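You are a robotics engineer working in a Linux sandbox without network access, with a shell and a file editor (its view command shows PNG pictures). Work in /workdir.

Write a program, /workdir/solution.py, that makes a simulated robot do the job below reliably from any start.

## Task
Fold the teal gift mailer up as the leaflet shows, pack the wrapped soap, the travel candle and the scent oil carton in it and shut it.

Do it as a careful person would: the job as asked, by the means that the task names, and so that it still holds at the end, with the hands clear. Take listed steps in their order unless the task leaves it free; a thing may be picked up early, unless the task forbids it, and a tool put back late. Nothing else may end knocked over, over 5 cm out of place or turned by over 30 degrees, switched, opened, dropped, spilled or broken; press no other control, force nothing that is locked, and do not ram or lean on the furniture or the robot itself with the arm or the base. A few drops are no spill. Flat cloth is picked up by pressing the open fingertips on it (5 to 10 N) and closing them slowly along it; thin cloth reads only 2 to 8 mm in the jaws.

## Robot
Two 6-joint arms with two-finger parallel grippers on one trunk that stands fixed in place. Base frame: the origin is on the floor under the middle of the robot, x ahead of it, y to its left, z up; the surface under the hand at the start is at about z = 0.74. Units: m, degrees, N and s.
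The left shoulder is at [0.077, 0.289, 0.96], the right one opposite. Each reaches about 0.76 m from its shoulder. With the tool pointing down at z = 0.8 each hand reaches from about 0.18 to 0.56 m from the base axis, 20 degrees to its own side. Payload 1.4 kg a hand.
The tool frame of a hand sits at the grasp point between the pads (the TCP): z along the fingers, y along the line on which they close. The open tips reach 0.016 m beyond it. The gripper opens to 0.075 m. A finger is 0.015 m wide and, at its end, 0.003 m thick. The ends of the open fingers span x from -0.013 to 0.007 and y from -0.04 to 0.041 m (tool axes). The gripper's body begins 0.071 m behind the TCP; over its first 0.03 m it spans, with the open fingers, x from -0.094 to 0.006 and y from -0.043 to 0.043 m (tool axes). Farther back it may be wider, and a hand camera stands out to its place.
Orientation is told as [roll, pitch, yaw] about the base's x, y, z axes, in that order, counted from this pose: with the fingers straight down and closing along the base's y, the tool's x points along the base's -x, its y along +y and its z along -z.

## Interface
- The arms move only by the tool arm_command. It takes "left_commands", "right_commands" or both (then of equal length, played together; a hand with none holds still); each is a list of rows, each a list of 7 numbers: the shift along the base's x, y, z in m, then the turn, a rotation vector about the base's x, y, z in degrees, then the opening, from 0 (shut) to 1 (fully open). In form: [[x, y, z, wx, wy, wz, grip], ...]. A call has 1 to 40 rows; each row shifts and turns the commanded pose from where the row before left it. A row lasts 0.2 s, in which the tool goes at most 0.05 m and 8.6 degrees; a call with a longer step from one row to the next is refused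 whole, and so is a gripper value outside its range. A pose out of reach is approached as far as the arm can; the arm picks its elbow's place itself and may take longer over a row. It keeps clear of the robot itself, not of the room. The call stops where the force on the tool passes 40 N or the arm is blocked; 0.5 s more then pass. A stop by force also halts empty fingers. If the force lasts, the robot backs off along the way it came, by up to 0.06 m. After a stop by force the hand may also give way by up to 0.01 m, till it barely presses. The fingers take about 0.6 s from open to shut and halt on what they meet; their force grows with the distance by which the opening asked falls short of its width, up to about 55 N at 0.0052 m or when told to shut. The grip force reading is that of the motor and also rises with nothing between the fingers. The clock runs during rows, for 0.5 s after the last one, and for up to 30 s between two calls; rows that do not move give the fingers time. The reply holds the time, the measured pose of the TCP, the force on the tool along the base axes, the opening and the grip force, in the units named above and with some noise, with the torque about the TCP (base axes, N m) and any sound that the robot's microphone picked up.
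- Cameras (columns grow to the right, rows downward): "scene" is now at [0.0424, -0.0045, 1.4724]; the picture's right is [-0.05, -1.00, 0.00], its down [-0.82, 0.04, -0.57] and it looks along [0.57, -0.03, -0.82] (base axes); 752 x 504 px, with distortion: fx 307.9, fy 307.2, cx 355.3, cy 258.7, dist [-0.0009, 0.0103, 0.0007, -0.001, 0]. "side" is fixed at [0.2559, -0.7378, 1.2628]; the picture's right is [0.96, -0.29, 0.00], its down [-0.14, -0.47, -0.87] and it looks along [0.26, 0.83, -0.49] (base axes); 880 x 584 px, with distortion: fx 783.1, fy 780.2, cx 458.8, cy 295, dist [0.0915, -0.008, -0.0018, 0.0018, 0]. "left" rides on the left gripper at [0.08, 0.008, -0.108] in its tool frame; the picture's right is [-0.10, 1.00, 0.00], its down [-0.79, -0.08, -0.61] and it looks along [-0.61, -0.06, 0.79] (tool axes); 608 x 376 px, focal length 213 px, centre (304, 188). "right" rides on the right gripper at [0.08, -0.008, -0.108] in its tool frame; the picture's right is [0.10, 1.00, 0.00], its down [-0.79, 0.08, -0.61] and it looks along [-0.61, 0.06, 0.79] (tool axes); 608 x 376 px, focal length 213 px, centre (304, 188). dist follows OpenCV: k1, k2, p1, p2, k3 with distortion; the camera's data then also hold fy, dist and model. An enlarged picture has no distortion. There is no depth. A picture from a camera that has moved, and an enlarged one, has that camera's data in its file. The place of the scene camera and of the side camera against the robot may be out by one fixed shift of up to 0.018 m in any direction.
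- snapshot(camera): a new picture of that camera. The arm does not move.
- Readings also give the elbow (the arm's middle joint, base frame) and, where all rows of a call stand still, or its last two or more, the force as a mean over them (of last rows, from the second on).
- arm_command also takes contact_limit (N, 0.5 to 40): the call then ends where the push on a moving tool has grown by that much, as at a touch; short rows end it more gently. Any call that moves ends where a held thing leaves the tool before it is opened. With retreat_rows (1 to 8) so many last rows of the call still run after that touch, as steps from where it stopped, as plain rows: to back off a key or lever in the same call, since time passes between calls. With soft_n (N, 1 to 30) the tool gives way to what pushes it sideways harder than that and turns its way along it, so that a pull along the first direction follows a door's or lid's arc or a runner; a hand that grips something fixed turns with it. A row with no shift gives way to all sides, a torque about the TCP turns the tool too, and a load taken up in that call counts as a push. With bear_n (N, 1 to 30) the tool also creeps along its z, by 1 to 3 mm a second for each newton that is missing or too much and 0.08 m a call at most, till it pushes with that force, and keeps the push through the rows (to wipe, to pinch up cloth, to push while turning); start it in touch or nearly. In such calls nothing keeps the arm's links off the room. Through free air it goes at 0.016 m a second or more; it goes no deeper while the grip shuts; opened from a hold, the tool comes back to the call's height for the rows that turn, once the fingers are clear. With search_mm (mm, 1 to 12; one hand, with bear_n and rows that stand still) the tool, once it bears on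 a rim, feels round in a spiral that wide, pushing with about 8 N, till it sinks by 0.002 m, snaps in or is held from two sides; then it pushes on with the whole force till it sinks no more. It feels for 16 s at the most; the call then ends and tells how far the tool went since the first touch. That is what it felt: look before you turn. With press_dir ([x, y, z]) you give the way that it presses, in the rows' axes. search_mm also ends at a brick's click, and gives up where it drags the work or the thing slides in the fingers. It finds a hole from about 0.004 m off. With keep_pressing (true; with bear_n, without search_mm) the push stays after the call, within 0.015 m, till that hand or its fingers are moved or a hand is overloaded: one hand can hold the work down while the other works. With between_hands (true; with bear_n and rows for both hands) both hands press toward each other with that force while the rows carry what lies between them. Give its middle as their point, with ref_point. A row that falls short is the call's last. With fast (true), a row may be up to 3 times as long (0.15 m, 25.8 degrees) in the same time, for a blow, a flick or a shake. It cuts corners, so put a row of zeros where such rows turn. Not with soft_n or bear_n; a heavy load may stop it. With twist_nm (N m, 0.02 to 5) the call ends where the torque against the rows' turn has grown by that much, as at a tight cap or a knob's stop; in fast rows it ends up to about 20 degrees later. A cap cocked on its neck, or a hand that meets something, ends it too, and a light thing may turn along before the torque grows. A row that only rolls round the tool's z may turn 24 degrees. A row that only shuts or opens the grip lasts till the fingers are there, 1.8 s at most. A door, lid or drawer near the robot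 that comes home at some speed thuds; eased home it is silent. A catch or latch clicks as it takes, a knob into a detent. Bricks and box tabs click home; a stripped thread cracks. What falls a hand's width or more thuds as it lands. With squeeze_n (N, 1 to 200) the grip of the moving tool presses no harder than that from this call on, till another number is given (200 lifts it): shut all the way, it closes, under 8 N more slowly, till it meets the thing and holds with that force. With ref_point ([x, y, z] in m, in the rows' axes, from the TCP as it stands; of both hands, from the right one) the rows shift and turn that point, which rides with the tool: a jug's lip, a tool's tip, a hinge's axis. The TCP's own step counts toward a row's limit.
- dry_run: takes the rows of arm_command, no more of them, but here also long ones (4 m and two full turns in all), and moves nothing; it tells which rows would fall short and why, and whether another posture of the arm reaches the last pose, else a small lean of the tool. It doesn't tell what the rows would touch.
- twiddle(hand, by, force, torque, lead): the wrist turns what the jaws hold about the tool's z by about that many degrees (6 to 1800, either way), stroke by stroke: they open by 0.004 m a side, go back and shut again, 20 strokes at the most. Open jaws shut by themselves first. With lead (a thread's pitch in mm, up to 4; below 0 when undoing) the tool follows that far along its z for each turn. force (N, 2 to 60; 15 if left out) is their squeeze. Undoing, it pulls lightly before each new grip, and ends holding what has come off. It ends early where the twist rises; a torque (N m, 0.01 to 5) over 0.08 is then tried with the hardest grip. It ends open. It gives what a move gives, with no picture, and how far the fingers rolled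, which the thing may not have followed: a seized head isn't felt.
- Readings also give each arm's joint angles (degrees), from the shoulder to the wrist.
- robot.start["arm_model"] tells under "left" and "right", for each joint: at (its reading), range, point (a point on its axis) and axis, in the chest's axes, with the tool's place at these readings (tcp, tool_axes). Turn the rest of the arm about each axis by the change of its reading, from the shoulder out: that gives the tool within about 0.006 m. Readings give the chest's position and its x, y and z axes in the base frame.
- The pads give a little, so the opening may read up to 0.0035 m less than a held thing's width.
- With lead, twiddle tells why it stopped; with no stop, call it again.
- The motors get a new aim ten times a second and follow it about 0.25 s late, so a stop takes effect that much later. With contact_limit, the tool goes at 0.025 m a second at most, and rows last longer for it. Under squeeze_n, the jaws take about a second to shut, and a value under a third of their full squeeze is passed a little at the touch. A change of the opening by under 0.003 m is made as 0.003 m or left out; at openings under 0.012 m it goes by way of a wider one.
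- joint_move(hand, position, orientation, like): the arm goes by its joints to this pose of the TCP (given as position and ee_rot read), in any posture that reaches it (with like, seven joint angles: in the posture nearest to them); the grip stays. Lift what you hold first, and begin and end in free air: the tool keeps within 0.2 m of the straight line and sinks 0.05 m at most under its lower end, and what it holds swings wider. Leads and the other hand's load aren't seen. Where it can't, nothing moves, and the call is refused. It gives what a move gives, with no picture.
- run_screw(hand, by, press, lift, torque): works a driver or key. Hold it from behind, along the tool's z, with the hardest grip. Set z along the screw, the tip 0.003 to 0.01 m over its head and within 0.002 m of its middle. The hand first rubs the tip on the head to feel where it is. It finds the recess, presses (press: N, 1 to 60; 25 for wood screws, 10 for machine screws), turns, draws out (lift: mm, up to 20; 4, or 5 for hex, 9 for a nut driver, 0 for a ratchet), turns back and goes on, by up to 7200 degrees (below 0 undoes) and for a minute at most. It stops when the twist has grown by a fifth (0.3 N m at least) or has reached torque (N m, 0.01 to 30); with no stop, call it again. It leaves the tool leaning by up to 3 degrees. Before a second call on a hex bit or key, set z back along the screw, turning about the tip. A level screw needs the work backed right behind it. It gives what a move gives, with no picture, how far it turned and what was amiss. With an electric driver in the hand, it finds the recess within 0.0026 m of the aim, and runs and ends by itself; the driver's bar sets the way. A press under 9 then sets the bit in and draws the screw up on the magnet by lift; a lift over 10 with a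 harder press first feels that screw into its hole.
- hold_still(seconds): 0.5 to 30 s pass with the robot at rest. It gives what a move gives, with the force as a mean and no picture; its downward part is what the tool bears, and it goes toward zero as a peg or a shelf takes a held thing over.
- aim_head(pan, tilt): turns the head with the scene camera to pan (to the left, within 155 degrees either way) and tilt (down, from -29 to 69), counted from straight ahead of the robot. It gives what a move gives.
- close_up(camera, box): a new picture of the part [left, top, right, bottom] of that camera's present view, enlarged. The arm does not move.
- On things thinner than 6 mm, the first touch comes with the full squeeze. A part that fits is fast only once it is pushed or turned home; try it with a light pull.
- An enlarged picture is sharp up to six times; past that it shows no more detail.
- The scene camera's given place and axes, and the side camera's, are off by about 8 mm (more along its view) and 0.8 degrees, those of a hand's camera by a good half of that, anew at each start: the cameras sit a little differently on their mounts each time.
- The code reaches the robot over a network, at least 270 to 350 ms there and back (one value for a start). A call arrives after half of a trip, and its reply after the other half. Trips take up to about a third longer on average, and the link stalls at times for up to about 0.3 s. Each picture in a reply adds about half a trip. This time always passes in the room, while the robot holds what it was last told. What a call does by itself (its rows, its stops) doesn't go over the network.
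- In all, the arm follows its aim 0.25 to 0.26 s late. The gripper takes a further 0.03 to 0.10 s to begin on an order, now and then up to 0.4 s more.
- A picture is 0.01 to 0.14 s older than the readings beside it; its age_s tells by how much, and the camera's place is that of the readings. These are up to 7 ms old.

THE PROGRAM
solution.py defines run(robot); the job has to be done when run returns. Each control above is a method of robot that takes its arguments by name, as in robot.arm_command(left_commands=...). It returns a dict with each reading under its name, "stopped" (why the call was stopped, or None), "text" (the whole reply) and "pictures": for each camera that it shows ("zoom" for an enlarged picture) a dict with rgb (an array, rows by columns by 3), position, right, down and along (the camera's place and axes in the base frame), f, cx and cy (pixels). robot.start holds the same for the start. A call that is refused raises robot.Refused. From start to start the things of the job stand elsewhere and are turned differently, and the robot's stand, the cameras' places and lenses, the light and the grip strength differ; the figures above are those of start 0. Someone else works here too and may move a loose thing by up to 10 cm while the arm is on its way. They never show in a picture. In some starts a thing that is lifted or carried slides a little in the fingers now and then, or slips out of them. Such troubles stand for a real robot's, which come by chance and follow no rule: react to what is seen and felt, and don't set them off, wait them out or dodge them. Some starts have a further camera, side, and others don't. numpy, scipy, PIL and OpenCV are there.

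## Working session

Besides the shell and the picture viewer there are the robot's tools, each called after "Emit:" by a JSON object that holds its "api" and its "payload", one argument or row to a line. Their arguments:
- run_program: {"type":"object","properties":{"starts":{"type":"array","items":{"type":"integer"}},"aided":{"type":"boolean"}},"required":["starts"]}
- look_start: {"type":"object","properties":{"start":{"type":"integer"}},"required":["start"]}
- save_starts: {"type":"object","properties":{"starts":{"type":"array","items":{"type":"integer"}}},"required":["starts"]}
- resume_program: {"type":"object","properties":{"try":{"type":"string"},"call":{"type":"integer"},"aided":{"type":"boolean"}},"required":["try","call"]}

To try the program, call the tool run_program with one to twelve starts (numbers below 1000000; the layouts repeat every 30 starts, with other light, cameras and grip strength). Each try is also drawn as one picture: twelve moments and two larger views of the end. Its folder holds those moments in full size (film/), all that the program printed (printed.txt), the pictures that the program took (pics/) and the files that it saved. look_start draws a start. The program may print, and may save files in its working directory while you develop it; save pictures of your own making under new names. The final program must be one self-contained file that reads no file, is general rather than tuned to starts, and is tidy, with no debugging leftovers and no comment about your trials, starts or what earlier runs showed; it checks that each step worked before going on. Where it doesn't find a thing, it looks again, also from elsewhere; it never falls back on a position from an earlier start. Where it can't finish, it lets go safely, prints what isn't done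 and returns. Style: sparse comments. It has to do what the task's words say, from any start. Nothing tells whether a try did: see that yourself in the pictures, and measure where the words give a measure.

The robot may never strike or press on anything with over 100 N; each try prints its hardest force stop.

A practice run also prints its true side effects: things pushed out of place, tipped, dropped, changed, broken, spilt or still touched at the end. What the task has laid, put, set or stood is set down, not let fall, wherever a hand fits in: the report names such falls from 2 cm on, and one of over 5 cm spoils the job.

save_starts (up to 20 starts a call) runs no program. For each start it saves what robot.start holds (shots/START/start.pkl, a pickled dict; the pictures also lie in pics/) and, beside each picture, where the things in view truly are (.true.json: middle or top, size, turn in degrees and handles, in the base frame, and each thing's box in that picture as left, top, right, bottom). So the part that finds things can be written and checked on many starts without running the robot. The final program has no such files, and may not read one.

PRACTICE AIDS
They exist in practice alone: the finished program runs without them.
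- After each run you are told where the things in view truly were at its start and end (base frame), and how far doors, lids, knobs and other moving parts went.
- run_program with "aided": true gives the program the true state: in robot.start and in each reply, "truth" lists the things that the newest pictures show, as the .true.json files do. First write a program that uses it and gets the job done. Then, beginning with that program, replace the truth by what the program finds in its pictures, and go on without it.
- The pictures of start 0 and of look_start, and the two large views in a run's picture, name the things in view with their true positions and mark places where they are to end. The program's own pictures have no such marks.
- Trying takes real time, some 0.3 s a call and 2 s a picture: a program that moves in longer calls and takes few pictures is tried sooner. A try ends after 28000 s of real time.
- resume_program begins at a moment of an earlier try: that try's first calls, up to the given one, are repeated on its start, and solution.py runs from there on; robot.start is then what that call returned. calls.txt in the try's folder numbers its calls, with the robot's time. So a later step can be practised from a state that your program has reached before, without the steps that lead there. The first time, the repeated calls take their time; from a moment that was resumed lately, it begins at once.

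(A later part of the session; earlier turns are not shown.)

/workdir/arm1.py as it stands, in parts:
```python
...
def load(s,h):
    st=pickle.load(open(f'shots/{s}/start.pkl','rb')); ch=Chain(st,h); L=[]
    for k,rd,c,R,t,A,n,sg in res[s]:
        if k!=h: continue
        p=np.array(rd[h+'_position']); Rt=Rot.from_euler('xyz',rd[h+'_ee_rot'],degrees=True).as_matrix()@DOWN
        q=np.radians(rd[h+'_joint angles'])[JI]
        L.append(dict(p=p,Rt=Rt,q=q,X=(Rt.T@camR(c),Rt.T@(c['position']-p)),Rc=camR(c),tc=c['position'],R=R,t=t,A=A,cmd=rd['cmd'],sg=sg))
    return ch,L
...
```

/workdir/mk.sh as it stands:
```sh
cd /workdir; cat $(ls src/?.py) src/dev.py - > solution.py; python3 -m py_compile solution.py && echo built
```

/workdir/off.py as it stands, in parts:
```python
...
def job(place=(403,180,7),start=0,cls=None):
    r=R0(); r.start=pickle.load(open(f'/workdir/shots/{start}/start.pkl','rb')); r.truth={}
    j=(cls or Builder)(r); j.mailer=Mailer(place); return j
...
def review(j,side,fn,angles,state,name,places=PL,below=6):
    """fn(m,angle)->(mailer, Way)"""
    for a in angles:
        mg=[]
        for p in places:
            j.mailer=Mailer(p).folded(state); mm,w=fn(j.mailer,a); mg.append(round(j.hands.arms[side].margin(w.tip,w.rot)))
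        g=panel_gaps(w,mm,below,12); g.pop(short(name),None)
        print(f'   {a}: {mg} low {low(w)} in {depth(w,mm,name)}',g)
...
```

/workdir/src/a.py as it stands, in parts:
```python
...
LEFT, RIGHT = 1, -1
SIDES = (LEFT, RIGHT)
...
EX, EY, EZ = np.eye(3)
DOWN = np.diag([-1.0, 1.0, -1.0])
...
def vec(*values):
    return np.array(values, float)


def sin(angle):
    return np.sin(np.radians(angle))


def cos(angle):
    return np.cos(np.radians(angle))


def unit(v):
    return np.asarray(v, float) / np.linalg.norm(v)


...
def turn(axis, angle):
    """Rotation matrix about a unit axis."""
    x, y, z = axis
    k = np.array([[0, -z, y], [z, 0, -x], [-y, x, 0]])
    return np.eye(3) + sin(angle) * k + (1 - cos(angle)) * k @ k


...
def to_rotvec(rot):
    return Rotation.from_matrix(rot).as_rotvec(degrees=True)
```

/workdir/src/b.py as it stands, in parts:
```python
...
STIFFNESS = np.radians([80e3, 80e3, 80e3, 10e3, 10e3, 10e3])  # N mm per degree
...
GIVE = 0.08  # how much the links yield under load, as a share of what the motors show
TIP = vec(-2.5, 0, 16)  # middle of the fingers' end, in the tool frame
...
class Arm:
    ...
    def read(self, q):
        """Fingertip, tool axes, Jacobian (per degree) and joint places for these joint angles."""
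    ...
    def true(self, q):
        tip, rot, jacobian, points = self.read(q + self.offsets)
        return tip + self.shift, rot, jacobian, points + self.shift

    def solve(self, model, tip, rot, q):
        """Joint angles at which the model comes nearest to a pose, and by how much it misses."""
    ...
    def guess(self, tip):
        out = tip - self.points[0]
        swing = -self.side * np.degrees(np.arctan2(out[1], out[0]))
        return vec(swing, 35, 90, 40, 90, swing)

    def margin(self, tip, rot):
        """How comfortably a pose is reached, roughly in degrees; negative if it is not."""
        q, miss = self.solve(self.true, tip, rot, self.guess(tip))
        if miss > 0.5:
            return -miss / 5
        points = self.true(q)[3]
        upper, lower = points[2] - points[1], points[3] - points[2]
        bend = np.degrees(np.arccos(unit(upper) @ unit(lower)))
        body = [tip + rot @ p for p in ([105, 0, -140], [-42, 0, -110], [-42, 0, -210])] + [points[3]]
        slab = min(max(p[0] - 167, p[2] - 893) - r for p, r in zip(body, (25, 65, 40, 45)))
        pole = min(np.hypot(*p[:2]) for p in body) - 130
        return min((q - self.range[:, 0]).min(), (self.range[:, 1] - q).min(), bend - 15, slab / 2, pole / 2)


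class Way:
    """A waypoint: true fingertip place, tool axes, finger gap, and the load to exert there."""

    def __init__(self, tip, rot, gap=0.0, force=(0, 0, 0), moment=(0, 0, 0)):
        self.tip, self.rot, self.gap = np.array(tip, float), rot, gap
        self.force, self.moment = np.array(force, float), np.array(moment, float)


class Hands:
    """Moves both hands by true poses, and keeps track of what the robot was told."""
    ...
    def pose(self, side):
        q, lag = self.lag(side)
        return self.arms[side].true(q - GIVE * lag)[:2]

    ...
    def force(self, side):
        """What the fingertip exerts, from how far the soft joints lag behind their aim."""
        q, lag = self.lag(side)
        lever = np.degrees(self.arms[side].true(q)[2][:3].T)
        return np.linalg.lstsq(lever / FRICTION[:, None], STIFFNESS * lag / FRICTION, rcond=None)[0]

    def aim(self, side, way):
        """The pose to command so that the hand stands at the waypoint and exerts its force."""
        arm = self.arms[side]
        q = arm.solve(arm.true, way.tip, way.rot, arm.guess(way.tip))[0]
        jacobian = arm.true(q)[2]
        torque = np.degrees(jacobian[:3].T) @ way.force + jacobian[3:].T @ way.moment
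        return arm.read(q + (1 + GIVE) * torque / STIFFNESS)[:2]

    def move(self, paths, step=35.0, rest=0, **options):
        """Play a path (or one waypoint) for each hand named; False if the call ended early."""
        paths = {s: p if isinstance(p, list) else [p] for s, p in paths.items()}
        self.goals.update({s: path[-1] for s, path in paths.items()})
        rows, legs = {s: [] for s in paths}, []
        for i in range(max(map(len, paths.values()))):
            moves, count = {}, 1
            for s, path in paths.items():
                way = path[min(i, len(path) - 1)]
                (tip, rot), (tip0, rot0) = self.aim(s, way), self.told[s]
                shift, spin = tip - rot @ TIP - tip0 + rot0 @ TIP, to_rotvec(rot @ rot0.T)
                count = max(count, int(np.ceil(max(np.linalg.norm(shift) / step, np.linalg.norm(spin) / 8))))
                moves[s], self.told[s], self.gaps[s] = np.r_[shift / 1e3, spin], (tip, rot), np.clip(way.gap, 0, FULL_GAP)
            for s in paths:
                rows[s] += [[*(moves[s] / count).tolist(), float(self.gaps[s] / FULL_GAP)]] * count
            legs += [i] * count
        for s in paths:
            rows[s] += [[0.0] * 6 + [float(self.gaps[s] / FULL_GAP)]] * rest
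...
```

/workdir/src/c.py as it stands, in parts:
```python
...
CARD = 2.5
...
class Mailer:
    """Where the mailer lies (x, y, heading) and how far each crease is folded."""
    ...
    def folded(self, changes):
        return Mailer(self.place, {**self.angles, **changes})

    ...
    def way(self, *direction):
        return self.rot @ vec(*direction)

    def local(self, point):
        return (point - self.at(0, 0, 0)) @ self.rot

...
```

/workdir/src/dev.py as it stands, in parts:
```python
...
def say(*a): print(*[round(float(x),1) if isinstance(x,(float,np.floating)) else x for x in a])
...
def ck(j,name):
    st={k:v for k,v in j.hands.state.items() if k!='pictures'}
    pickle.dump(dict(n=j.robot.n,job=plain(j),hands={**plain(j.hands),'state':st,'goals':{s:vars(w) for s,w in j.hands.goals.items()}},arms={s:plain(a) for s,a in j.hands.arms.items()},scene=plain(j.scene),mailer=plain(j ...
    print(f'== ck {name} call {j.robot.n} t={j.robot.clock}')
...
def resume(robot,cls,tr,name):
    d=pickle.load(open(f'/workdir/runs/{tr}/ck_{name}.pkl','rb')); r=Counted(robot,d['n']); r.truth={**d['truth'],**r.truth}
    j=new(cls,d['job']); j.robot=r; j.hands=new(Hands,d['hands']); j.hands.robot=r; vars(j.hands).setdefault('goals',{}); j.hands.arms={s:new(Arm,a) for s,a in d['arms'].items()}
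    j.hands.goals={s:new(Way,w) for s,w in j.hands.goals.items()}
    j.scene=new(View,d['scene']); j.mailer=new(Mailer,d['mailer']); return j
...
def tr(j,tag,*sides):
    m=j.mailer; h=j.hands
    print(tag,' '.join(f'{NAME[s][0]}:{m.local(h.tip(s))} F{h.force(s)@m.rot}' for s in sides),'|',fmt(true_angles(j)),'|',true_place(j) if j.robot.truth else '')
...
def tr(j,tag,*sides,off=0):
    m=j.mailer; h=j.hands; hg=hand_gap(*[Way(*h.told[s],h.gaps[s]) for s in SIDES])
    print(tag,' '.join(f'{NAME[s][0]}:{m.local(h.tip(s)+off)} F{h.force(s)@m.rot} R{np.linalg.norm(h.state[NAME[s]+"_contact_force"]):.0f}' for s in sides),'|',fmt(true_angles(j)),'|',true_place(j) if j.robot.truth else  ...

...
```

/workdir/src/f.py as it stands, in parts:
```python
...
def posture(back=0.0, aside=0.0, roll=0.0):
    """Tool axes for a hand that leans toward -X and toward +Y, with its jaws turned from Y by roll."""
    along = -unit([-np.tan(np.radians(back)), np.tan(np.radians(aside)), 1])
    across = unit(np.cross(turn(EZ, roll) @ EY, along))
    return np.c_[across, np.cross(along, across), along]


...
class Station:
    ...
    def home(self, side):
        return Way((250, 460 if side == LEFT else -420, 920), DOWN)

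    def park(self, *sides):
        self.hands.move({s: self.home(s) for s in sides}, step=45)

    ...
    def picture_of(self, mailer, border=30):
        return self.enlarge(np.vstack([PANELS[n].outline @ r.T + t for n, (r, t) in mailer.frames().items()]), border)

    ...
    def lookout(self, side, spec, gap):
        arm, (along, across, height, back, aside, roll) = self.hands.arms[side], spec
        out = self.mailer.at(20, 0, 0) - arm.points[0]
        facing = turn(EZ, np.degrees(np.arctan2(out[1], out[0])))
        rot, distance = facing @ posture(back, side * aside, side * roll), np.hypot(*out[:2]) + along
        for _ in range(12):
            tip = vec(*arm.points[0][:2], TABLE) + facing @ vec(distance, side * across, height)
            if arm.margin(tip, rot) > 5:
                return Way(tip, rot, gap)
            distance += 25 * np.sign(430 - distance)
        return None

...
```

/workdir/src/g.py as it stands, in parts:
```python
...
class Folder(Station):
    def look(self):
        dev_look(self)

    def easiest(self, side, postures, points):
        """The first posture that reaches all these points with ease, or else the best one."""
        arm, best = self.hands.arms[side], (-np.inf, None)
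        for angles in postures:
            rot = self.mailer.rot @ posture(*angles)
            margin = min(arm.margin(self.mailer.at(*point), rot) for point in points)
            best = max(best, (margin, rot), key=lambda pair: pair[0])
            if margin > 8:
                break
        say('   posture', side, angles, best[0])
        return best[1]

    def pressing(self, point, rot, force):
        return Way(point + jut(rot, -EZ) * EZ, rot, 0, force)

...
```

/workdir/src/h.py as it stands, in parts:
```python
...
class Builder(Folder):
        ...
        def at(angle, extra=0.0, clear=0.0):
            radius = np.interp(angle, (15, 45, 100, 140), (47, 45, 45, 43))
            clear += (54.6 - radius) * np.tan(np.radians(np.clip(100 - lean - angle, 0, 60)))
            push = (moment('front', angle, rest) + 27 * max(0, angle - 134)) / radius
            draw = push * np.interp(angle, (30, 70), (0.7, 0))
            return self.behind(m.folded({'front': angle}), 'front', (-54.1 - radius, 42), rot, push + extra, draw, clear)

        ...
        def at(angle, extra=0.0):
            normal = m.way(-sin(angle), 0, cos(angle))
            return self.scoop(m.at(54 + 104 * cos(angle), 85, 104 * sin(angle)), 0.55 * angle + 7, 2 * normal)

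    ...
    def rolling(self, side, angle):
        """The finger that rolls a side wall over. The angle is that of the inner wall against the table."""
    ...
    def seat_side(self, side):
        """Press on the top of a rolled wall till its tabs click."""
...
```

```bash
cd /workdir
sh mk.sh <<'E'
def run(robot):
    j=resume(robot,Builder,'043_start0','pinched'); m=j.mailer; h=j.hands; side=RIGHT
    h.goals.pop(LEFT,None)
    tip=m.local(h.tip(side)); say(tip)
    def tilted(t,down,N):
        rot=m.rot@turn(EX,side*t)@posture(27)
        gap=9*cos(t)+40*sin(t)
        inner=m.at(tip[0],side*85,tip[2])
        return Way(inner+side*rot[:,1]*gap/2,rot,0,-down*EZ,m.way(side*N*35*min(1,t/3),0,0))
    h.move({side:tilted(0,12,0)},squeeze_n=36,rest=2)
    for t in (8,14,20):
        h.move({side:tilted(t,16,36)},step=5,rest=3)
        j.picture_of(m); tr(j,f'tilt {t} {h.gap(side):.1f} {h.state["right_finger_force"]} {to_rotvec(m.rot.T@h.pose(side)[1]@posture(27).T)}',side)
    def astride(gap,height): return Way(m.at(0,side*(94.6-gap/2),height),m.rot@posture(27),gap)
    w=tilted(18,2,0); w.gap=34
    h.move({side:[w,w]+[astride(*s) for s in ((40,30),(56,60),(70,135))]},step=10,squeeze_n=200)
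    j.picture_of(m); tr(j,'free',side)
    w=Way(h.tip(LEFT)+m.way(25,0,60),m.rot@posture(15,15)); h.move({LEFT:w}); j.park(LEFT)
    j.look()
    ck(j,'caught')
    j.seat_side(RIGHT)
    j.park(RIGHT); j.look()
    ck(j,'seated')
E
```

```text
built
```

Emit:
{"api": "resume_program", "payload": {
  "try": "043_start0",
  "call": 166,
  "aided": true
}}

```text
start 0: the program ran to its end; ended at 471 s after 25 calls; force stops 0; side effects: none; picture: runs/045_start0/film.png
truly, at the start (base frame, m): teal gift mailer middle [0.413, 0.13, 0.741], turned -81.0 degrees; wrapped soap middle [0.474, -0.154, 0.759], turned 101.0 degrees; teal gift mailer inside top [0.417, 0.131, 0.743], turned -81.0 degrees; travel candle middle [0.385, -0.163, 0.761], turned 98.0 degrees; scent oil carton middle [0.302, -0.182, 0.761], turned 93.0 degrees; teal gift mailer front wall middle [0.332, 0.117, 0.741], turned to 0.0 degrees (shut 90.0, open 0.0); teal gift mailer left front ear middle [0.316, 0.23, 0.741], turned to -0.0 degrees (shut 90.0, open 0.0); teal gift mailer right front ear middle [0.351, 0.005, 0.741], turned to -0.0 degrees (shut 90.0, open 0.0); teal gift mailer left outer wall middle [0.394, 0.249, 0.741], turned to -0.0 degrees (shut 90.0, open 0.0); teal gift mailer right outer wall middle [0.431, 0.01, 0.741], turned to -0.0 degrees (shut 90.0, open 0.0); teal gift mailer left wall top middle [0.389, 0.28, 0.741], turned to 0.0 degrees (shut 90.0, open 0.0); gift goods board middle [0.385, -0.167, 0.744], turned 98.0 degrees; teal gift mailer back wall middle [0.493, 0.143, 0.741], turned to -0.0 degrees (shut 90.0, open 0.0); teal gift mailer right wall top middle [0.436, -0.02, 0.741], turned to 0.0 degrees (shut 90.0, open 0.0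); teal gift mailer left inner wall middle [0.385, 0.31, 0.741], turned to 0.0 degrees (shut 90.0, open 0.0); teal gift mailer left back ear middle [0.474, 0.254, 0.741], turned to 0.0 degrees (shut 90.0, open 0.0)
truly, at the end (base frame, m): teal gift mailer middle [0.336, 0.234, 0.741], turned -83.0 degrees; wrapped soap middle [0.474, -0.154, 0.759], turned 101.0 degrees; teal gift mailer inside top [0.34, 0.234, 0.743], turned -83.0 degrees; travel candle middle [0.385, -0.163, 0.761], turned 98.0 degrees; scent oil carton middle [0.302, -0.182, 0.761], turned 93.0 degrees; teal gift mailer left inner wall middle [0.313, 0.414, 0.742], turned to 0.3 degrees (shut 90.0, open 0.0); teal gift mailer left front ear middle [0.293, 0.323, 0.768], turned to 79.5 degrees (shut 90.0, open 0.0); teal gift mailer left wall top middle [0.317, 0.384, 0.742], turned to 0.4 degrees (shut 90.0, open 0.0); teal gift mailer left outer wall middle [0.321, 0.354, 0.742], turned to 0.0 degrees (shut 90.0, open 0.0); teal gift mailer left lid wing middle [0.377, 0.341, 0.85], turned to 10.0 degrees (shut 90.0, open 0.0); teal gift mailer left back ear middle [0.356, 0.334, 0.768], turned to 71.8 degrees (shut 90.0, open 0.0); teal gift mailer front wall middle [0.282, 0.227, 0.769], turned to 87.9 degrees (shut 90.0, open 0.0); teal gift mailer tuck flap middle [0.396, 0.241, 0.925], turned to -0.4 degrees (shut 90.0, open 0.0); teal gift mailer lid middle [0.393, 0.241, 0.849], turned to -0.2 degrees (shut 90.0, open 0.0); teal gift mailer back wall middle [0.391, 0.241, 0.769], turned to 88.3 degrees (shut 90.0, open 0.0); gift goods board middle [0.385, -0.167, 0.744], turned 98.0 degrees
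truly, parts that move: teal gift mailer front wall turns from 90 (shut) to 0 (open) degrees: 0 at the start, 0 to 87.9 on the way, 87.9 at the end; teal gift mailer left front ear turns from 90 (shut) to 0 (open) degrees: -0 at the start, -0 to 81.5 on the way, 79.5 at the end; teal gift mailer right front ear turns from 90 (shut) to 0 (open) degrees: -0 at the start, -0 to 90 on the way, 89.5 at the end; teal gift mailer left outer wall turns from 90 (shut) to 0 (open) degrees: -0 at the start, -0 to 0.2 on the way, 0 at the end; teal gift mailer right outer wall turns from 90 (shut) to 0 (open) degrees: -0 at the start, -0 to 90.5 on the way, 89.5 at the end; teal gift mailer left wall top turns from 90 (shut) to 0 (open) degrees: 0 at the start, 0 to 0.4 on the way, 0.4 at the end; teal gift mailer back wall turns from 90 (shut) to 0 (open) degrees: -0 at the start, -0 to 88.3 on the way, 88.3 at the end; teal gift mailer right wall top turns from 90 (shut) to 0 (open) degrees: 0 at the start, 0 to 81.7 on the way, 80.1 at the end
[ -7.4 -88.4  17.3]
tilt 8 11.4 33.8 [-6.3  1.2 -0.7] r:[ -9.  -89.2  16. ] F[ -0.5  -5.9 -12.7] R19 | front=82 back=84 Lfrea=82 Lbaea=72 Lwi=12 Rfrea=90 Rbaea=90 Rou=90 Rto=77 Rin=104 | [396. 167.   8.] 
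  ! 170 arm_command None ['heard: click, click', 'heard: click, click']
tilt 14 16.1 36.5 [-12.    1.3  -0.8] r:[ -8.8 -89.6  16.8] F[ -0.4  -5.7 -12.3] R19 | front=83 back=84 Lfrea=82 Lbaea=72 Lwi=12 Rfrea=90 Rbaea=90 Rou=90 Rto=80 Rin=100 | [396. 167.   8.] 
tilt 20 20.8 35.2 [-17.8   1.6  -1. ] r:[ -9.3 -91.9  16.4] F[ -0.4  -5.4 -11.6] R19 | front=83 back=84 Lfrea=82 Lbaea=72 Lwi=12 Rfrea=90 Rbaea=90 Rou=90 Rto=82 Rin=99 | [396. 167.   8.] HANDS 38
free r:[ -7.1 -74.2 119.2] F[-0.6  0.4  3.3] R6 | front=88 back=88 Lfrea=82 Lbaea=72 Lwi=12 Rfrea=90 Rbaea=90 Rou=90 Rto=80 Rin=99 | [396. 167.   8.] 
look 178 [405.5 193.1   8.4] 0.0 3 | front=88 back=88 lid=-2 Lfrea=80 Lbaea=72 Lwi=12 Rfrea=90 Rbaea=90 Rou=90 Rto=80 Rin=99 | [ 80.5 -34.9   4.4]
== ck caught call 178 t=443.7
   posture -1 (25, -15, 90) 56.0
15 r:[ -6.2 -83.9  44.2] F[ -0.8  -2.3 -10.3] R12 | front=88 back=88 Lfrea=80 Lbaea=72 Lwi=12 Rfrea=90 Rbaea=90 Rou=90 Rto=80 Rin=99 | [327. 232.   7.] 
22 r:[ -3.5 -80.2  41.5] F[ -2.6  -3.5 -15.1] R18 | front=88 back=88 Lfrea=80 Lbaea=72 Lwi=12 Rfrea=90 Rbaea=90 Rou=90 Rto=80 Rin=99 Rwi=2 | [327. 232.   6.] 
28 r:[ -2.5 -80.1  38.6] F[ -3.6  -3.7 -20.1] R24 | front=88 back=88 Lfrea=80 Lbaea=72 Lwi=12 Rfrea=90 Rbaea=90 Rou=90 Rto=80 Rin=99 Rwi=2 | [328. 233.   6.] 
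33 r:[ -1.5 -80.3  36.5] F[ -4.4  -4.  -24.2] R27 | front=88 back=88 Lfrea=80 Lbaea=72 Lwi=12 Rfrea=90 Rbaea=90 Rou=90 Rto=80 Rin=99 | [329. 234.   5.] 
look 191 [407.2 202.3   9.3] 0.0 3 | front=88 back=88 Lfrea=80 Lbaea=72 Lwi=10 Rfrea=90 Rbaea=90 Rou=90 Rto=80 Rin=99 | [ 71.2 -31.7   2.3]
== ck seated call 191 t=470.4
```

```bash
cd /workdir
cat lay.py; python3 - <<'E'
import json,glob,pickle,numpy as np
for s in range(30):
    T={}
    for f in glob.glob(f'/workdir/shots/{s}/pics/*.true.json'):
        d=json.load(open(f)); d=d if isinstance(d,list) else d.get('things',d)
        for t in d: T[t['name']]=t
    if s==0: print([k for k in T if 'mailer' not in k], T['wrapped soap'], T['scent oil carton'], T['travel candle'])
    def g(n):
        t=T.get(n)
        return '      --       ' if not t else f"{t['centre'][0]*1e3:4.0f} {t['centre'][1]*1e3:4.0f} {((t['yaw']+90+90)%180-90):4.0f} "
    print(f'{s:2d}',g('teal gift mailer'),'|',g('wrapped soap'),'|',g('travel candle'),'|',g('scent oil carton'),'|',g('gift goods board'),'|',[ (k,g(k)) for k in T if 'mailer' not in k and k not in('wrapped soap','travel candle','scent oil carton','gift goods board')])
E
```

```text
import json,glob,pickle,numpy as np,cv2
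exec(open('src/a.py').read()); exec(open('src/b.py').read()); exec(open('src/c.py').read()); exec(open('src/d.py').read())
def things(s):
    T={}
    for f in sorted(glob.glob(f'shots/{s}/pics/*.true.json')):
        for x in json.load(open(f))['things']: T.setdefault(x['name'],x)
    return T
def rect(t):
    c=1e3*np.array(t['centre'][:2]); a,b=1e3*np.array(t['size'][:2])/2; R=turn(EZ,t['yaw'])[:2,:2]
    return np.array([c+R@[u*a,v*b] for u,v in((1,1),(1,-1),(-1,-1),(-1,1))])
if __name__=='__main__':
    tiles=[]
    for s in range(30):
        st=pickle.load(open(f'shots/{s}/start.pkl','rb')); p=st['pictures']['scene']; v=View(p)
        cell=4; g=v.from_above(TABLE,(100,-550),(1000,700),cell)
        im=cv2.remap(p['rgb'],g,None,cv2.INTER_LINEAR).copy()
        for sd in SIDES:
            for r in (480,700): cv2.circle(im,(int((sd*300+550)/cell),int((60-100)/cell)),int(r/cell),(255,0,0) if sd>0 else (0,0,255),1)
        im=np.ascontiguousarray(im[::-1,::-1]); cv2.putText(im,str(s),(2,14),0,0.5,(255,255,0),2); tiles.append(im)
        T=things(s); m=T['teal gift mailer']; G=np.array([T[k]['centre'][:2] for k in ('wrapped soap','travel candle','scent oil carton')])*1e3
        print(s,np.round(1e3*np.array(m['centre'][:2])),round(wrap(m['yaw']+90,180)),G.round().astype(int).tolist())
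    cv2.imwrite('pics/lay.png',np.vstack([np.hstack(tiles[i:i+6]) for i in range(0,30,6)])[:,:,::-1])
['wrapped soap', 'travel candle', 'scent oil carton', 'gift goods board'] {'name': 'wrapped soap', 'centre': [0.474, -0.154, 0.759], 'size': [0.072, 0.048, 0.021], 'yaw': 101.0, 'tilt': 0, 'foot_top_z': [0.749, 0.77], 'box': [123, 195, 178, 228]} {'name': 'scent oil carton', 'centre': [0.302, -0.182, 0.761], 'size': [0.07, 0.024, 0.024], 'yaw': 93.0, 'tilt': 0, 'foot_top_z': [0.749, 0.773], 'box': [22, 103, 99, 135]} {'name': 'travel candle', 'centre': [0.385, -0.163, 0.761], 'size': [0.05, 0.05, 0.024], 'yaw': 98.0, 'tilt': 0, 'foot_top_z': [0.749, 0.773], 'box': [91, 153, 137, 188]}
 0  413  130    9  |  474 -154   11  |  385 -163    8  |  302 -182    3  |  385 -167    8  | []
 1  485   69    4  |  397 -226    5  |  487 -227    2  |  572 -217   -3  |       --        | []
 2  455  201   -7  |  475 -156   55  |  534  -87   52  |  581  -16   47  |       --        | []
 3  424  196   -8  |  323 -210   13  |  413 -198   10  |  495 -176    5  |       --        | []
 4  416  211   24  |  480  -61  -71  |  502 -149  -74  |  533 -228  -79  |       --        | []
 5  387  163   37  |  411 -265   79  |  437 -179   76  |  451  -95   71  |       --        | []
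 6  383  332   27  |  345 -182   69  |  384 -101   66  |  412  -20   61  |       --        | []
 7  413  170  -33  |  554 -140   47  |  486 -199   44  |  430 -263   39  |  489 -202   44  | []
 8  454  151   19  |  524 -142   27  |  607 -108   24  |  682  -66   19  |       --        | []
 9  437   34  -47  |  315 -282  -12  |  401 -309  -15  |  485 -324  -20  |  402 -305  -15  | []
10  322   96   40  |  399 -338  -68  |  373 -252  -71  |  339 -174  -76  |  370 -253  -71  | []
11  363  286   26  |  519  -92   15  |  430 -107   12  |  348 -132    7  |       --        | []
12  502  259    6  |  529  -28  -49  |  581 -102  -52  |  639 -164  -57  |       --        | []
13  455  121   29  |  646 -224   24  |  560 -252   21  |  483 -288   16  |       --        | []
14  284  310    8  |  442  -76   46  |  374 -135   43  |  317 -198   38  |  377 -138   43  | []
15  451   75   39  |  499 -248    5  |  589 -248    2  |  673 -238   -3  |  588 -244    2  | []
16  330  225   -8  |  274 -272   77  |  303 -187   74  |  320 -103   69  |  299 -186   74  | []
17  478  293   13  |  421 -127   11  |  510 -118    8  |  594 -100    3  |       --        | []
18  465  105   -1  |  487 -183    8  |  577 -180    5  |  661 -167    0  |       --        | []
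19  440  225   12  |  534 -101    5  |  444 -100    2  |  359 -109   -3  |  444 -104    2  | []
20  504  196  -12  |  586 -151   17  |  498 -168   14  |  417 -195    9  |       --        | []
21  366  277  -13  |  323 -123    0  |  413 -132   -3  |  498 -128   -8  |       --        | []
22  344   70  -20  |  383 -232  -41  |  445 -297  -44  |  511 -351  -49  |  448 -294  -44  | []
23  307  221  -32  |  464 -151    7  |  374 -152    4  |  290 -165   -1  |  375 -156    4  | []
24  406  238  -26  |  376 -257   64  |  423 -180   61  |  458 -103   56  |       --        | []
25  447  223   -9  |  528  -40  -63  |  562 -123  -66  |  603 -198  -71  |       --        | []
26  334  128  -36  |  279 -395  -85  |  280 -305  -88  |  270 -220   87  |  276 -305  -88  | []
27  414  242   21  |  487 -105   28  |  570  -71   25  |  645  -29   20  |       --        | []
28  442   96   16  |  471 -308   51  |  534 -244   48  |  586 -176   43  |       --        | []
29  396  158  -29  |  657 -160   -4  |  568 -145   -7  |  483 -142  -12  |  568 -149   -7  | []
```

View /workdir/pics/lay.png

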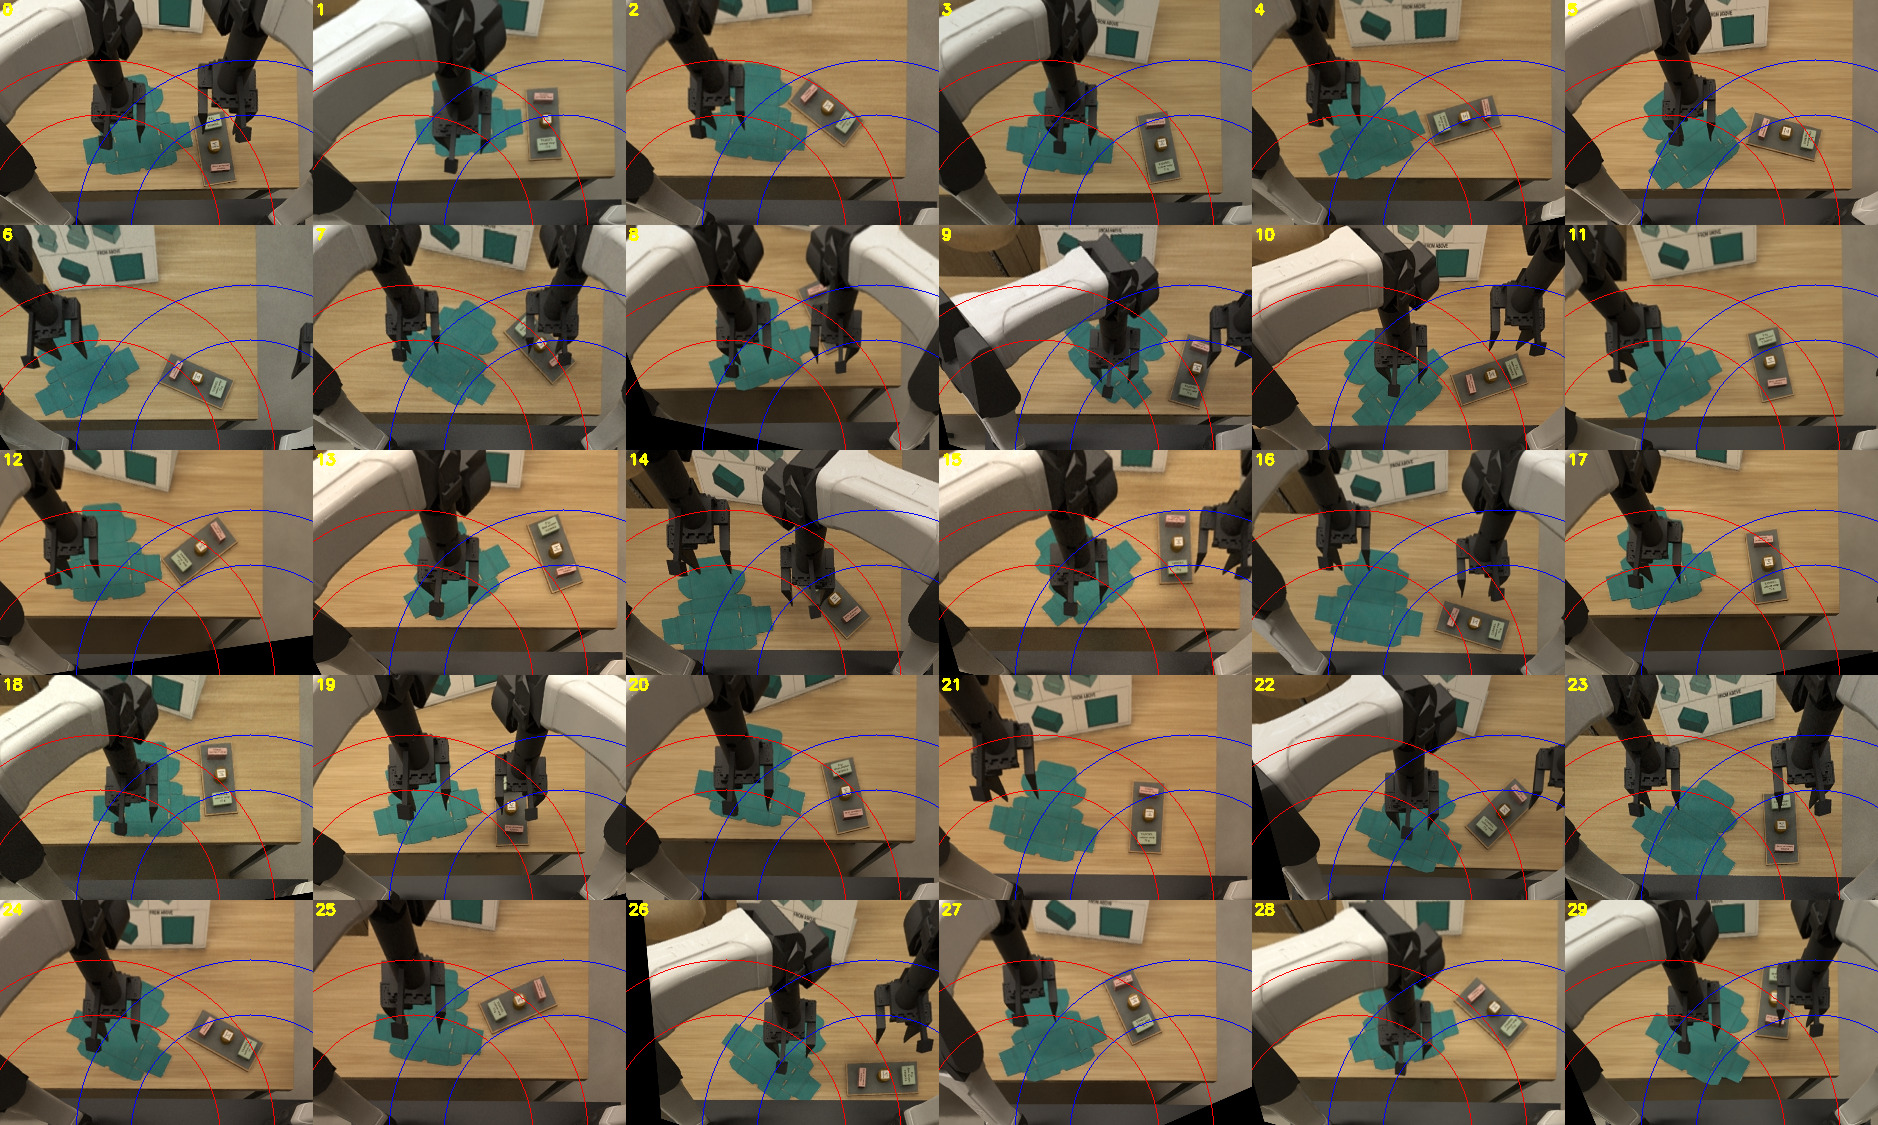

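View /workdir/start0/pics/000_scene.png

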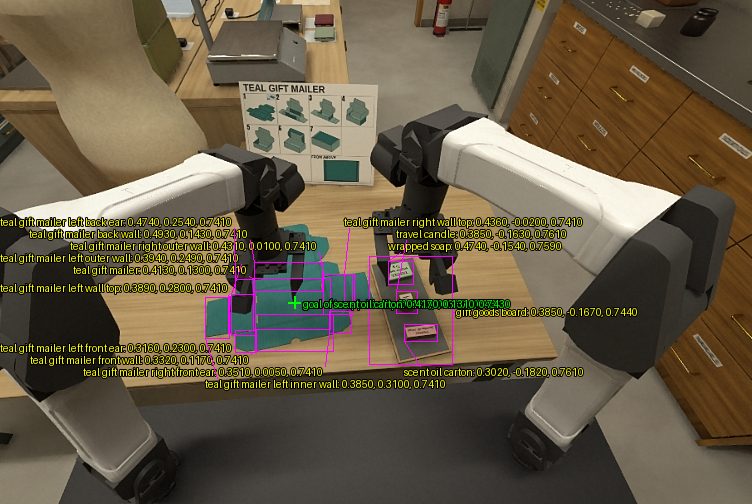

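```bash
cd /workdir && cp -r src src_ctx5
python3 - <<'E'
import re
s=open('src/b.py').read()
a=s.index("    def margin(self, tip, rot):"); b=s.index("class Way:")
s=s[:a]+'''    def aim(self, way):
        """The joint angles to command so that the hand stands at the waypoint and exerts its force."""
        q, miss = self.solve(self.true, way.tip, way.rot, self.guess(way.tip))
        jacobian = self.true(q)[2]
        torque = np.degrees(jacobian[:3].T) @ way.force + jacobian[3:].T @ way.moment
        return q + (1 + GIVE) * torque / STIFFNESS, miss

    def margin(self, way):
        """How comfortably a waypoint is reached, roughly in degrees; negative if it is not."""
        q, miss = self.aim(way)
        if miss > 0.5:
            return -miss / 5
        tip, rot, _, points = self.read(q)
        upper, lower = points[2] - points[1], points[3] - points[2]
        bend = np.degrees(np.arccos(unit(upper) @ unit(lower)))
        body = [tip + rot @ p for p in ([105, 0, -140], [-42, 0, -110], [-42, 0, -210])] + [points[3]]
        slab = min(max(p[0] - 167, p[2] - 893) - r for p, r in zip(body, (25, 65, 40, 45)))
        pole = min(np.hypot(*p[:2]) for p in body) - 130
        return min((q - self.range[:, 0]).min(), (self.range[:, 1] - q).min(), bend - 15, slab / 2, pole / 2)


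'''+s[b:]
a=s.index("    def aim(self, side, way):"); b=s.index("    def move(")
s=s[:a]+s[b:]
s=s.replace("(tip, rot), (tip0, rot0) = self.aim(s, way), self.told[s]","(tip, rot, _, _), (tip0, rot0) = self.arms[s].read(self.arms[s].aim(way)[0]), self.told[s]")
open('src/b.py','w').write(s)
s=open('off.py').read(); s=s.replace('margin(w.tip,w.rot)','margin(w)'); open('off.py','w').write(s)
s=open('src/f.py').read(); s=s.replace('arm.margin(tip, rot)','arm.margin(Way(tip, rot))'); open('src/f.py','w').write(s)
s=open('src/g.py').read(); s=s.replace('arm.margin(self.mailer.at(*point), rot)','arm.margin(Way(self.mailer.at(*point), rot))'); open('src/g.py','w').write(s)
E
python3 - <<'E'
from off import *
class Rb: 
    start={}; Refused=None
j=resume(Rb(),Builder,'043_start0','squared'); m=Mailer((404.4,184.8,7.9)); a=j.hands.arms[LEFT]
print(a.range.T, a.shift)
for p,b,F in (((5,58),30,20),((5,58),30,18),((5,58),30,16),((5,58),27,20),((-12,58),22,18)):
    w=j.pressing(m.at(*p,CARD),m.rot@posture(b,15),-F*EZ); q=a.aim(w)[0]; t,r,_,P=a.read(q)
    print(p,b,F,round(a.margin(w),1),t,t+r@[105,0,-140],q)
j=job()
st={'front':85,'back':85,**{(e,s):88 for e in('front ear','back ear') for s in SIDES},('inner',LEFT):9,('inner',RIGHT):9}
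for side in SIDES:
  for pl in ((410,60,0),(410,120,5),(410,190,6),(430,240,5),(410,280,5),(410,280,20)):
    j.mailer=m=Mailer(pl).folded(st)
    out=[round(j.hands.arms[side].margin(j.rolling(side,a)[1])) for a in (17,55,110,140,170,195)]
    def tilted(t):
        rot=m.rot@turn(EX,side*t)@posture(27)
        return Way(m.at(-5,side*90,18),rot,0,-16*EZ,m.way(side*36*35*min(1,t/3),0,0))
    hs=[]
    for p,po in (((-12,58),(22,15,0)),((-12,58),(22,30,0)),((0,50),(5,25,-90)),((0,50),(15,25,-90))):
        hs.append(round(j.hands.arms[-side].margin(j.pressing(m.at(p[0],-side*p[1],CARD),m.rot@posture(po[0],-side*po[1],-side*po[2]),-18*EZ))))
    print(side,pl,out,[round(j.hands.arms[side].margin(tilted(t))) for t in (0,14,20)],hs)
E
```

```text
[[-148.  -88.    2.  -88.    2. -118.]
 [ 173.  118.  175.   88.  178.  118.]] [23.1 16.7 -4. ]
(5, 58) 30 20 -17.9 [293.5 243.1 706.9] [156.2 244.2 815.4] [  9.6  23.6 150.7  -9.9  87.9  14.8]
(5, 58) 30 18 -14.6 [303.9 240.4 710.3] [162.9 242.6 813.9] [  9.6  23.1 150.4 -11.1  87.7  15. ]
(5, 58) 30 16 -11.2 [314.1 237.8 714.1] [169.6 241.1 812.7] [  9.6  22.6 150.  -12.4  87.4  15.1]
(5, 58) 27 20 -13.1 [300.5 242.6 708.9] [165.8 244.2 820.6] [  8.8  24.3 147.7  -6.3  87.   14.6]
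(-12, 58) 22 18 -10.1 [305.9 238.  717.1] [171.8 241.8 829.4] [  8.6  22.9 146.1  -3.3  85.6  15. ]
1 (410, 60, 0) [39, 39, 32, 27, 25, 24] [6, 7, 9] [6, 5, 62, 53]
1 (410, 120, 5) [27, 28, 26, 23, 21, 20] [1, 2, 5] [12, 12, 54, 57]
1 (410, 190, 6) [25, 26, 25, 21, 20, 19] [0, 0, 3] [14, 14, 31, 46]
1 (430, 240, 5) [37, 38, 36, 31, 30, 30] [10, 10, 11] [18, 23, -3, 12]
1 (410, 280, 5) [27, 28, 26, 21, 20, 20] [1, 1, 2] [-1, 14, -7, -2]
1 (410, 280, 20) [-5, 0, 12, 12, 14, 13] [-6, -5, -2] [-3, 10, -9, -4]
-1 (410, 60, 0) [40, 40, 33, 28, 26, 25] [9, 10, 12] [5, 7, 56, 47]
-1 (410, 120, 5) [52, 51, 39, 33, 30, 30] [14, 14, 16] [1, 2, 51, 40]
-1 (410, 190, 6) [56, 53, 40, 33, 31, 31] [16, 13, -2] [1, 5, 41, 38]
-1 (430, 240, 5) [61, 61, 41, 23, -1, -1] [4, -8, -11] [13, 18, 31, 36]
-1 (410, 280, 5) [53, 51, 33, 5, -5, -5] [-4, -12, -16] [5, 11, 23, 28]
-1 (410, 280, 20) [42, 39, 14, -1, -5, -5] [-4, -10, -13] [-5, -5, 40, 30]
```

```bash
cd /workdir && sh mk.sh <<'E'
def run(robot):
    h=Hands(robot); out=[]
    h.move({LEFT:Way((300,460,950),DOWN),RIGHT:Way((250,-460,950),DOWN)},step=45)
    t0,r0=h.told[LEFT]
    for po in ((0,0,0),(20,15,0),(40,15,0),(55,0,0),(25,30,0),(5,25,-90),(30,20,-90),(20,40,-60),(45,40,-90),(0,-30,90)):
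        for y,z in ((60,720),(160,720),(250,715),(350,720),(160,800)):
            rot=posture(*po); a=vec(430,y,z)
            rows=[[*((a-rot@TIP-t0+r0@TIP)/1e3).tolist(),*to_rotvec(rot@r0.T).tolist(),0.0]]+[[-0.01,0,0,0,0,0,0.0]]*32
            try: r=robot.dry_run(left_commands=rows)
            except robot.Refused as e: print(po,y,z,'refused',str(e)[:100]); continue
            txt=r['text']; out.append((po,y,z,txt))
            if len(out)<3: print(txt[:900])
    pickle.dump(out,open('dry.pkl','wb'))
E
```

```text
built
```

Emit:
{"api": "run_program", "payload": {
  "starts": [0],
  "aided": true
}}

```text
start 0: the program ran to its end; ended at 22 s after 51 calls; force stops 0; side effects: none; picture: runs/046_start0/film.png
truly, at the start (base frame, m): teal gift mailer middle [0.413, 0.13, 0.741], turned -81.0 degrees; wrapped soap middle [0.474, -0.154, 0.759], turned 101.0 degrees; teal gift mailer inside top [0.417, 0.131, 0.743], turned -81.0 degrees; travel candle middle [0.385, -0.163, 0.761], turned 98.0 degrees; scent oil carton middle [0.302, -0.182, 0.761], turned 93.0 degrees; teal gift mailer front wall middle [0.332, 0.117, 0.741], turned to 0.0 degrees (shut 90.0, open 0.0); teal gift mailer left front ear middle [0.316, 0.23, 0.741], turned to -0.0 degrees (shut 90.0, open 0.0); teal gift mailer right front ear middle [0.351, 0.005, 0.741], turned to -0.0 degrees (shut 90.0, open 0.0); teal gift mailer left outer wall middle [0.394, 0.249, 0.741], turned to -0.0 degrees (shut 90.0, open 0.0); teal gift mailer right outer wall middle [0.431, 0.01, 0.741], turned to -0.0 degrees (shut 90.0, open 0.0); teal gift mailer left wall top middle [0.389, 0.28, 0.741], turned to 0.0 degrees (shut 90.0, open 0.0); gift goods board middle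 [0.385, -0.167, 0.744], turned 98.0 degrees; teal gift mailer back wall middle [0.493, 0.143, 0.741], turned to -0.0 degrees (shut 90.0, open 0.0); teal gift mailer right wall top middle [0.436, -0.02, 0.741], turned to 0.0 degrees (shut 90.0, open 0.0); teal gift mailer left inner wall middle [0.385, 0.31, 0.741], turned to 0.0 degrees (shut 90.0, open 0.0); teal gift mailer left back ear middle [0.474, 0.254, 0.741], turned to 0.0 degrees (shut 90.0, open 0.0)
truly, at the end (base frame, m): teal gift mailer middle [0.413, 0.13, 0.741], turned -81.0 degrees; wrapped soap middle [0.474, -0.154, 0.759], turned 101.0 degrees; teal gift mailer inside top [0.417, 0.131, 0.743], turned -81.0 degrees; travel candle middle [0.385, -0.163, 0.761], turned 98.0 degrees; scent oil carton middle [0.302, -0.182, 0.761], turned 93.0 degrees; teal gift mailer left inner wall middle [0.385, 0.31, 0.741], turned to 0.0 degrees (shut 90.0, open 0.0); teal gift mailer left wall top middle [0.389, 0.28, 0.741], turned to 0.0 degrees (shut 90.0, open 0.0); teal gift mailer left front ear middle [0.316, 0.23, 0.741], turned to -0.0 degrees (shut 90.0, open 0.0); teal gift mailer left outer wall middle [0.394, 0.249, 0.741], turned to -0.0 degrees (shut 90.0, open 0.0); teal gift mailer left back ear middle [0.474, 0.254, 0.741], turned to 0.0 degrees (shut 90.0, open 0.0); gift goods board middle [0.385, -0.167, 0.744], turned 98.0 degrees; teal gift mailer left lid wing middle [0.557, 0.256, 0.741], turned to 0.0 degrees (shut 90.0, open 0.0); teal gift mailer front wall middle [0.332, 0.117, 0.741], turned to 0.0 degrees (shut 90.0, open 0.0); teal gift mailer back wall middle [0.493, 0.143, 0.741], turned to -0.0 degrees (shut 90.0, open 0.0)
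truly, parts that move: teal gift mailer front wall turns from 90 (shut) to 0 (open) degrees: 0 at the start, 0 to 0 on the way, 0 at the end; teal gift mailer left front ear turns from 90 (shut) to 0 (open) degrees: -0 at the start, -0 to -0 on the way, -0 at the end; teal gift mailer right front ear turns from 90 (shut) to 0 (open) degrees: -0 at the start, -0 to -0 on the way, -0 at the end; teal gift mailer left outer wall turns from 90 (shut) to 0 (open) degrees: -0 at the start, -0 to -0 on the way, -0 at the end; teal gift mailer right outer wall turns from 90 (shut) to 0 (open) degrees: -0 at the start, -0 to -0 on the way, -0 at the end; teal gift mailer left wall top turns from 90 (shut) to 0 (open) degrees: 0 at the start, 0 to 0 on the way, 0 at the end; teal gift mailer back wall turns from 90 (shut) to 0 (open) degrees: -0 at the start, -0 to -0 on the way, -0 at the end; teal gift mailer right wall top turns from 90 (shut) to 0 (open) degrees: 0 at the start, 0 to 0 on the way, 0 at the end
left hand would fall short: row 18, 19, 20, 21, 22, 23, 24, 25, 26, 27, 28, 29, 30, 31, 32, 33 (row 18: the arm would meet the robot's body; short by 0.007 m and 0.0 degrees; no clear posture reaches the last pose from here)
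left hand would fall short: row 18, 19, 20, 21, 22, 23, 24, 25, 26, 27, 28, 29, 30, 31, 32, 33 (row 18: the arm would meet the robot's body; short by 0.008 m and 0.0 degrees; no clear posture reaches the last pose from here)
```

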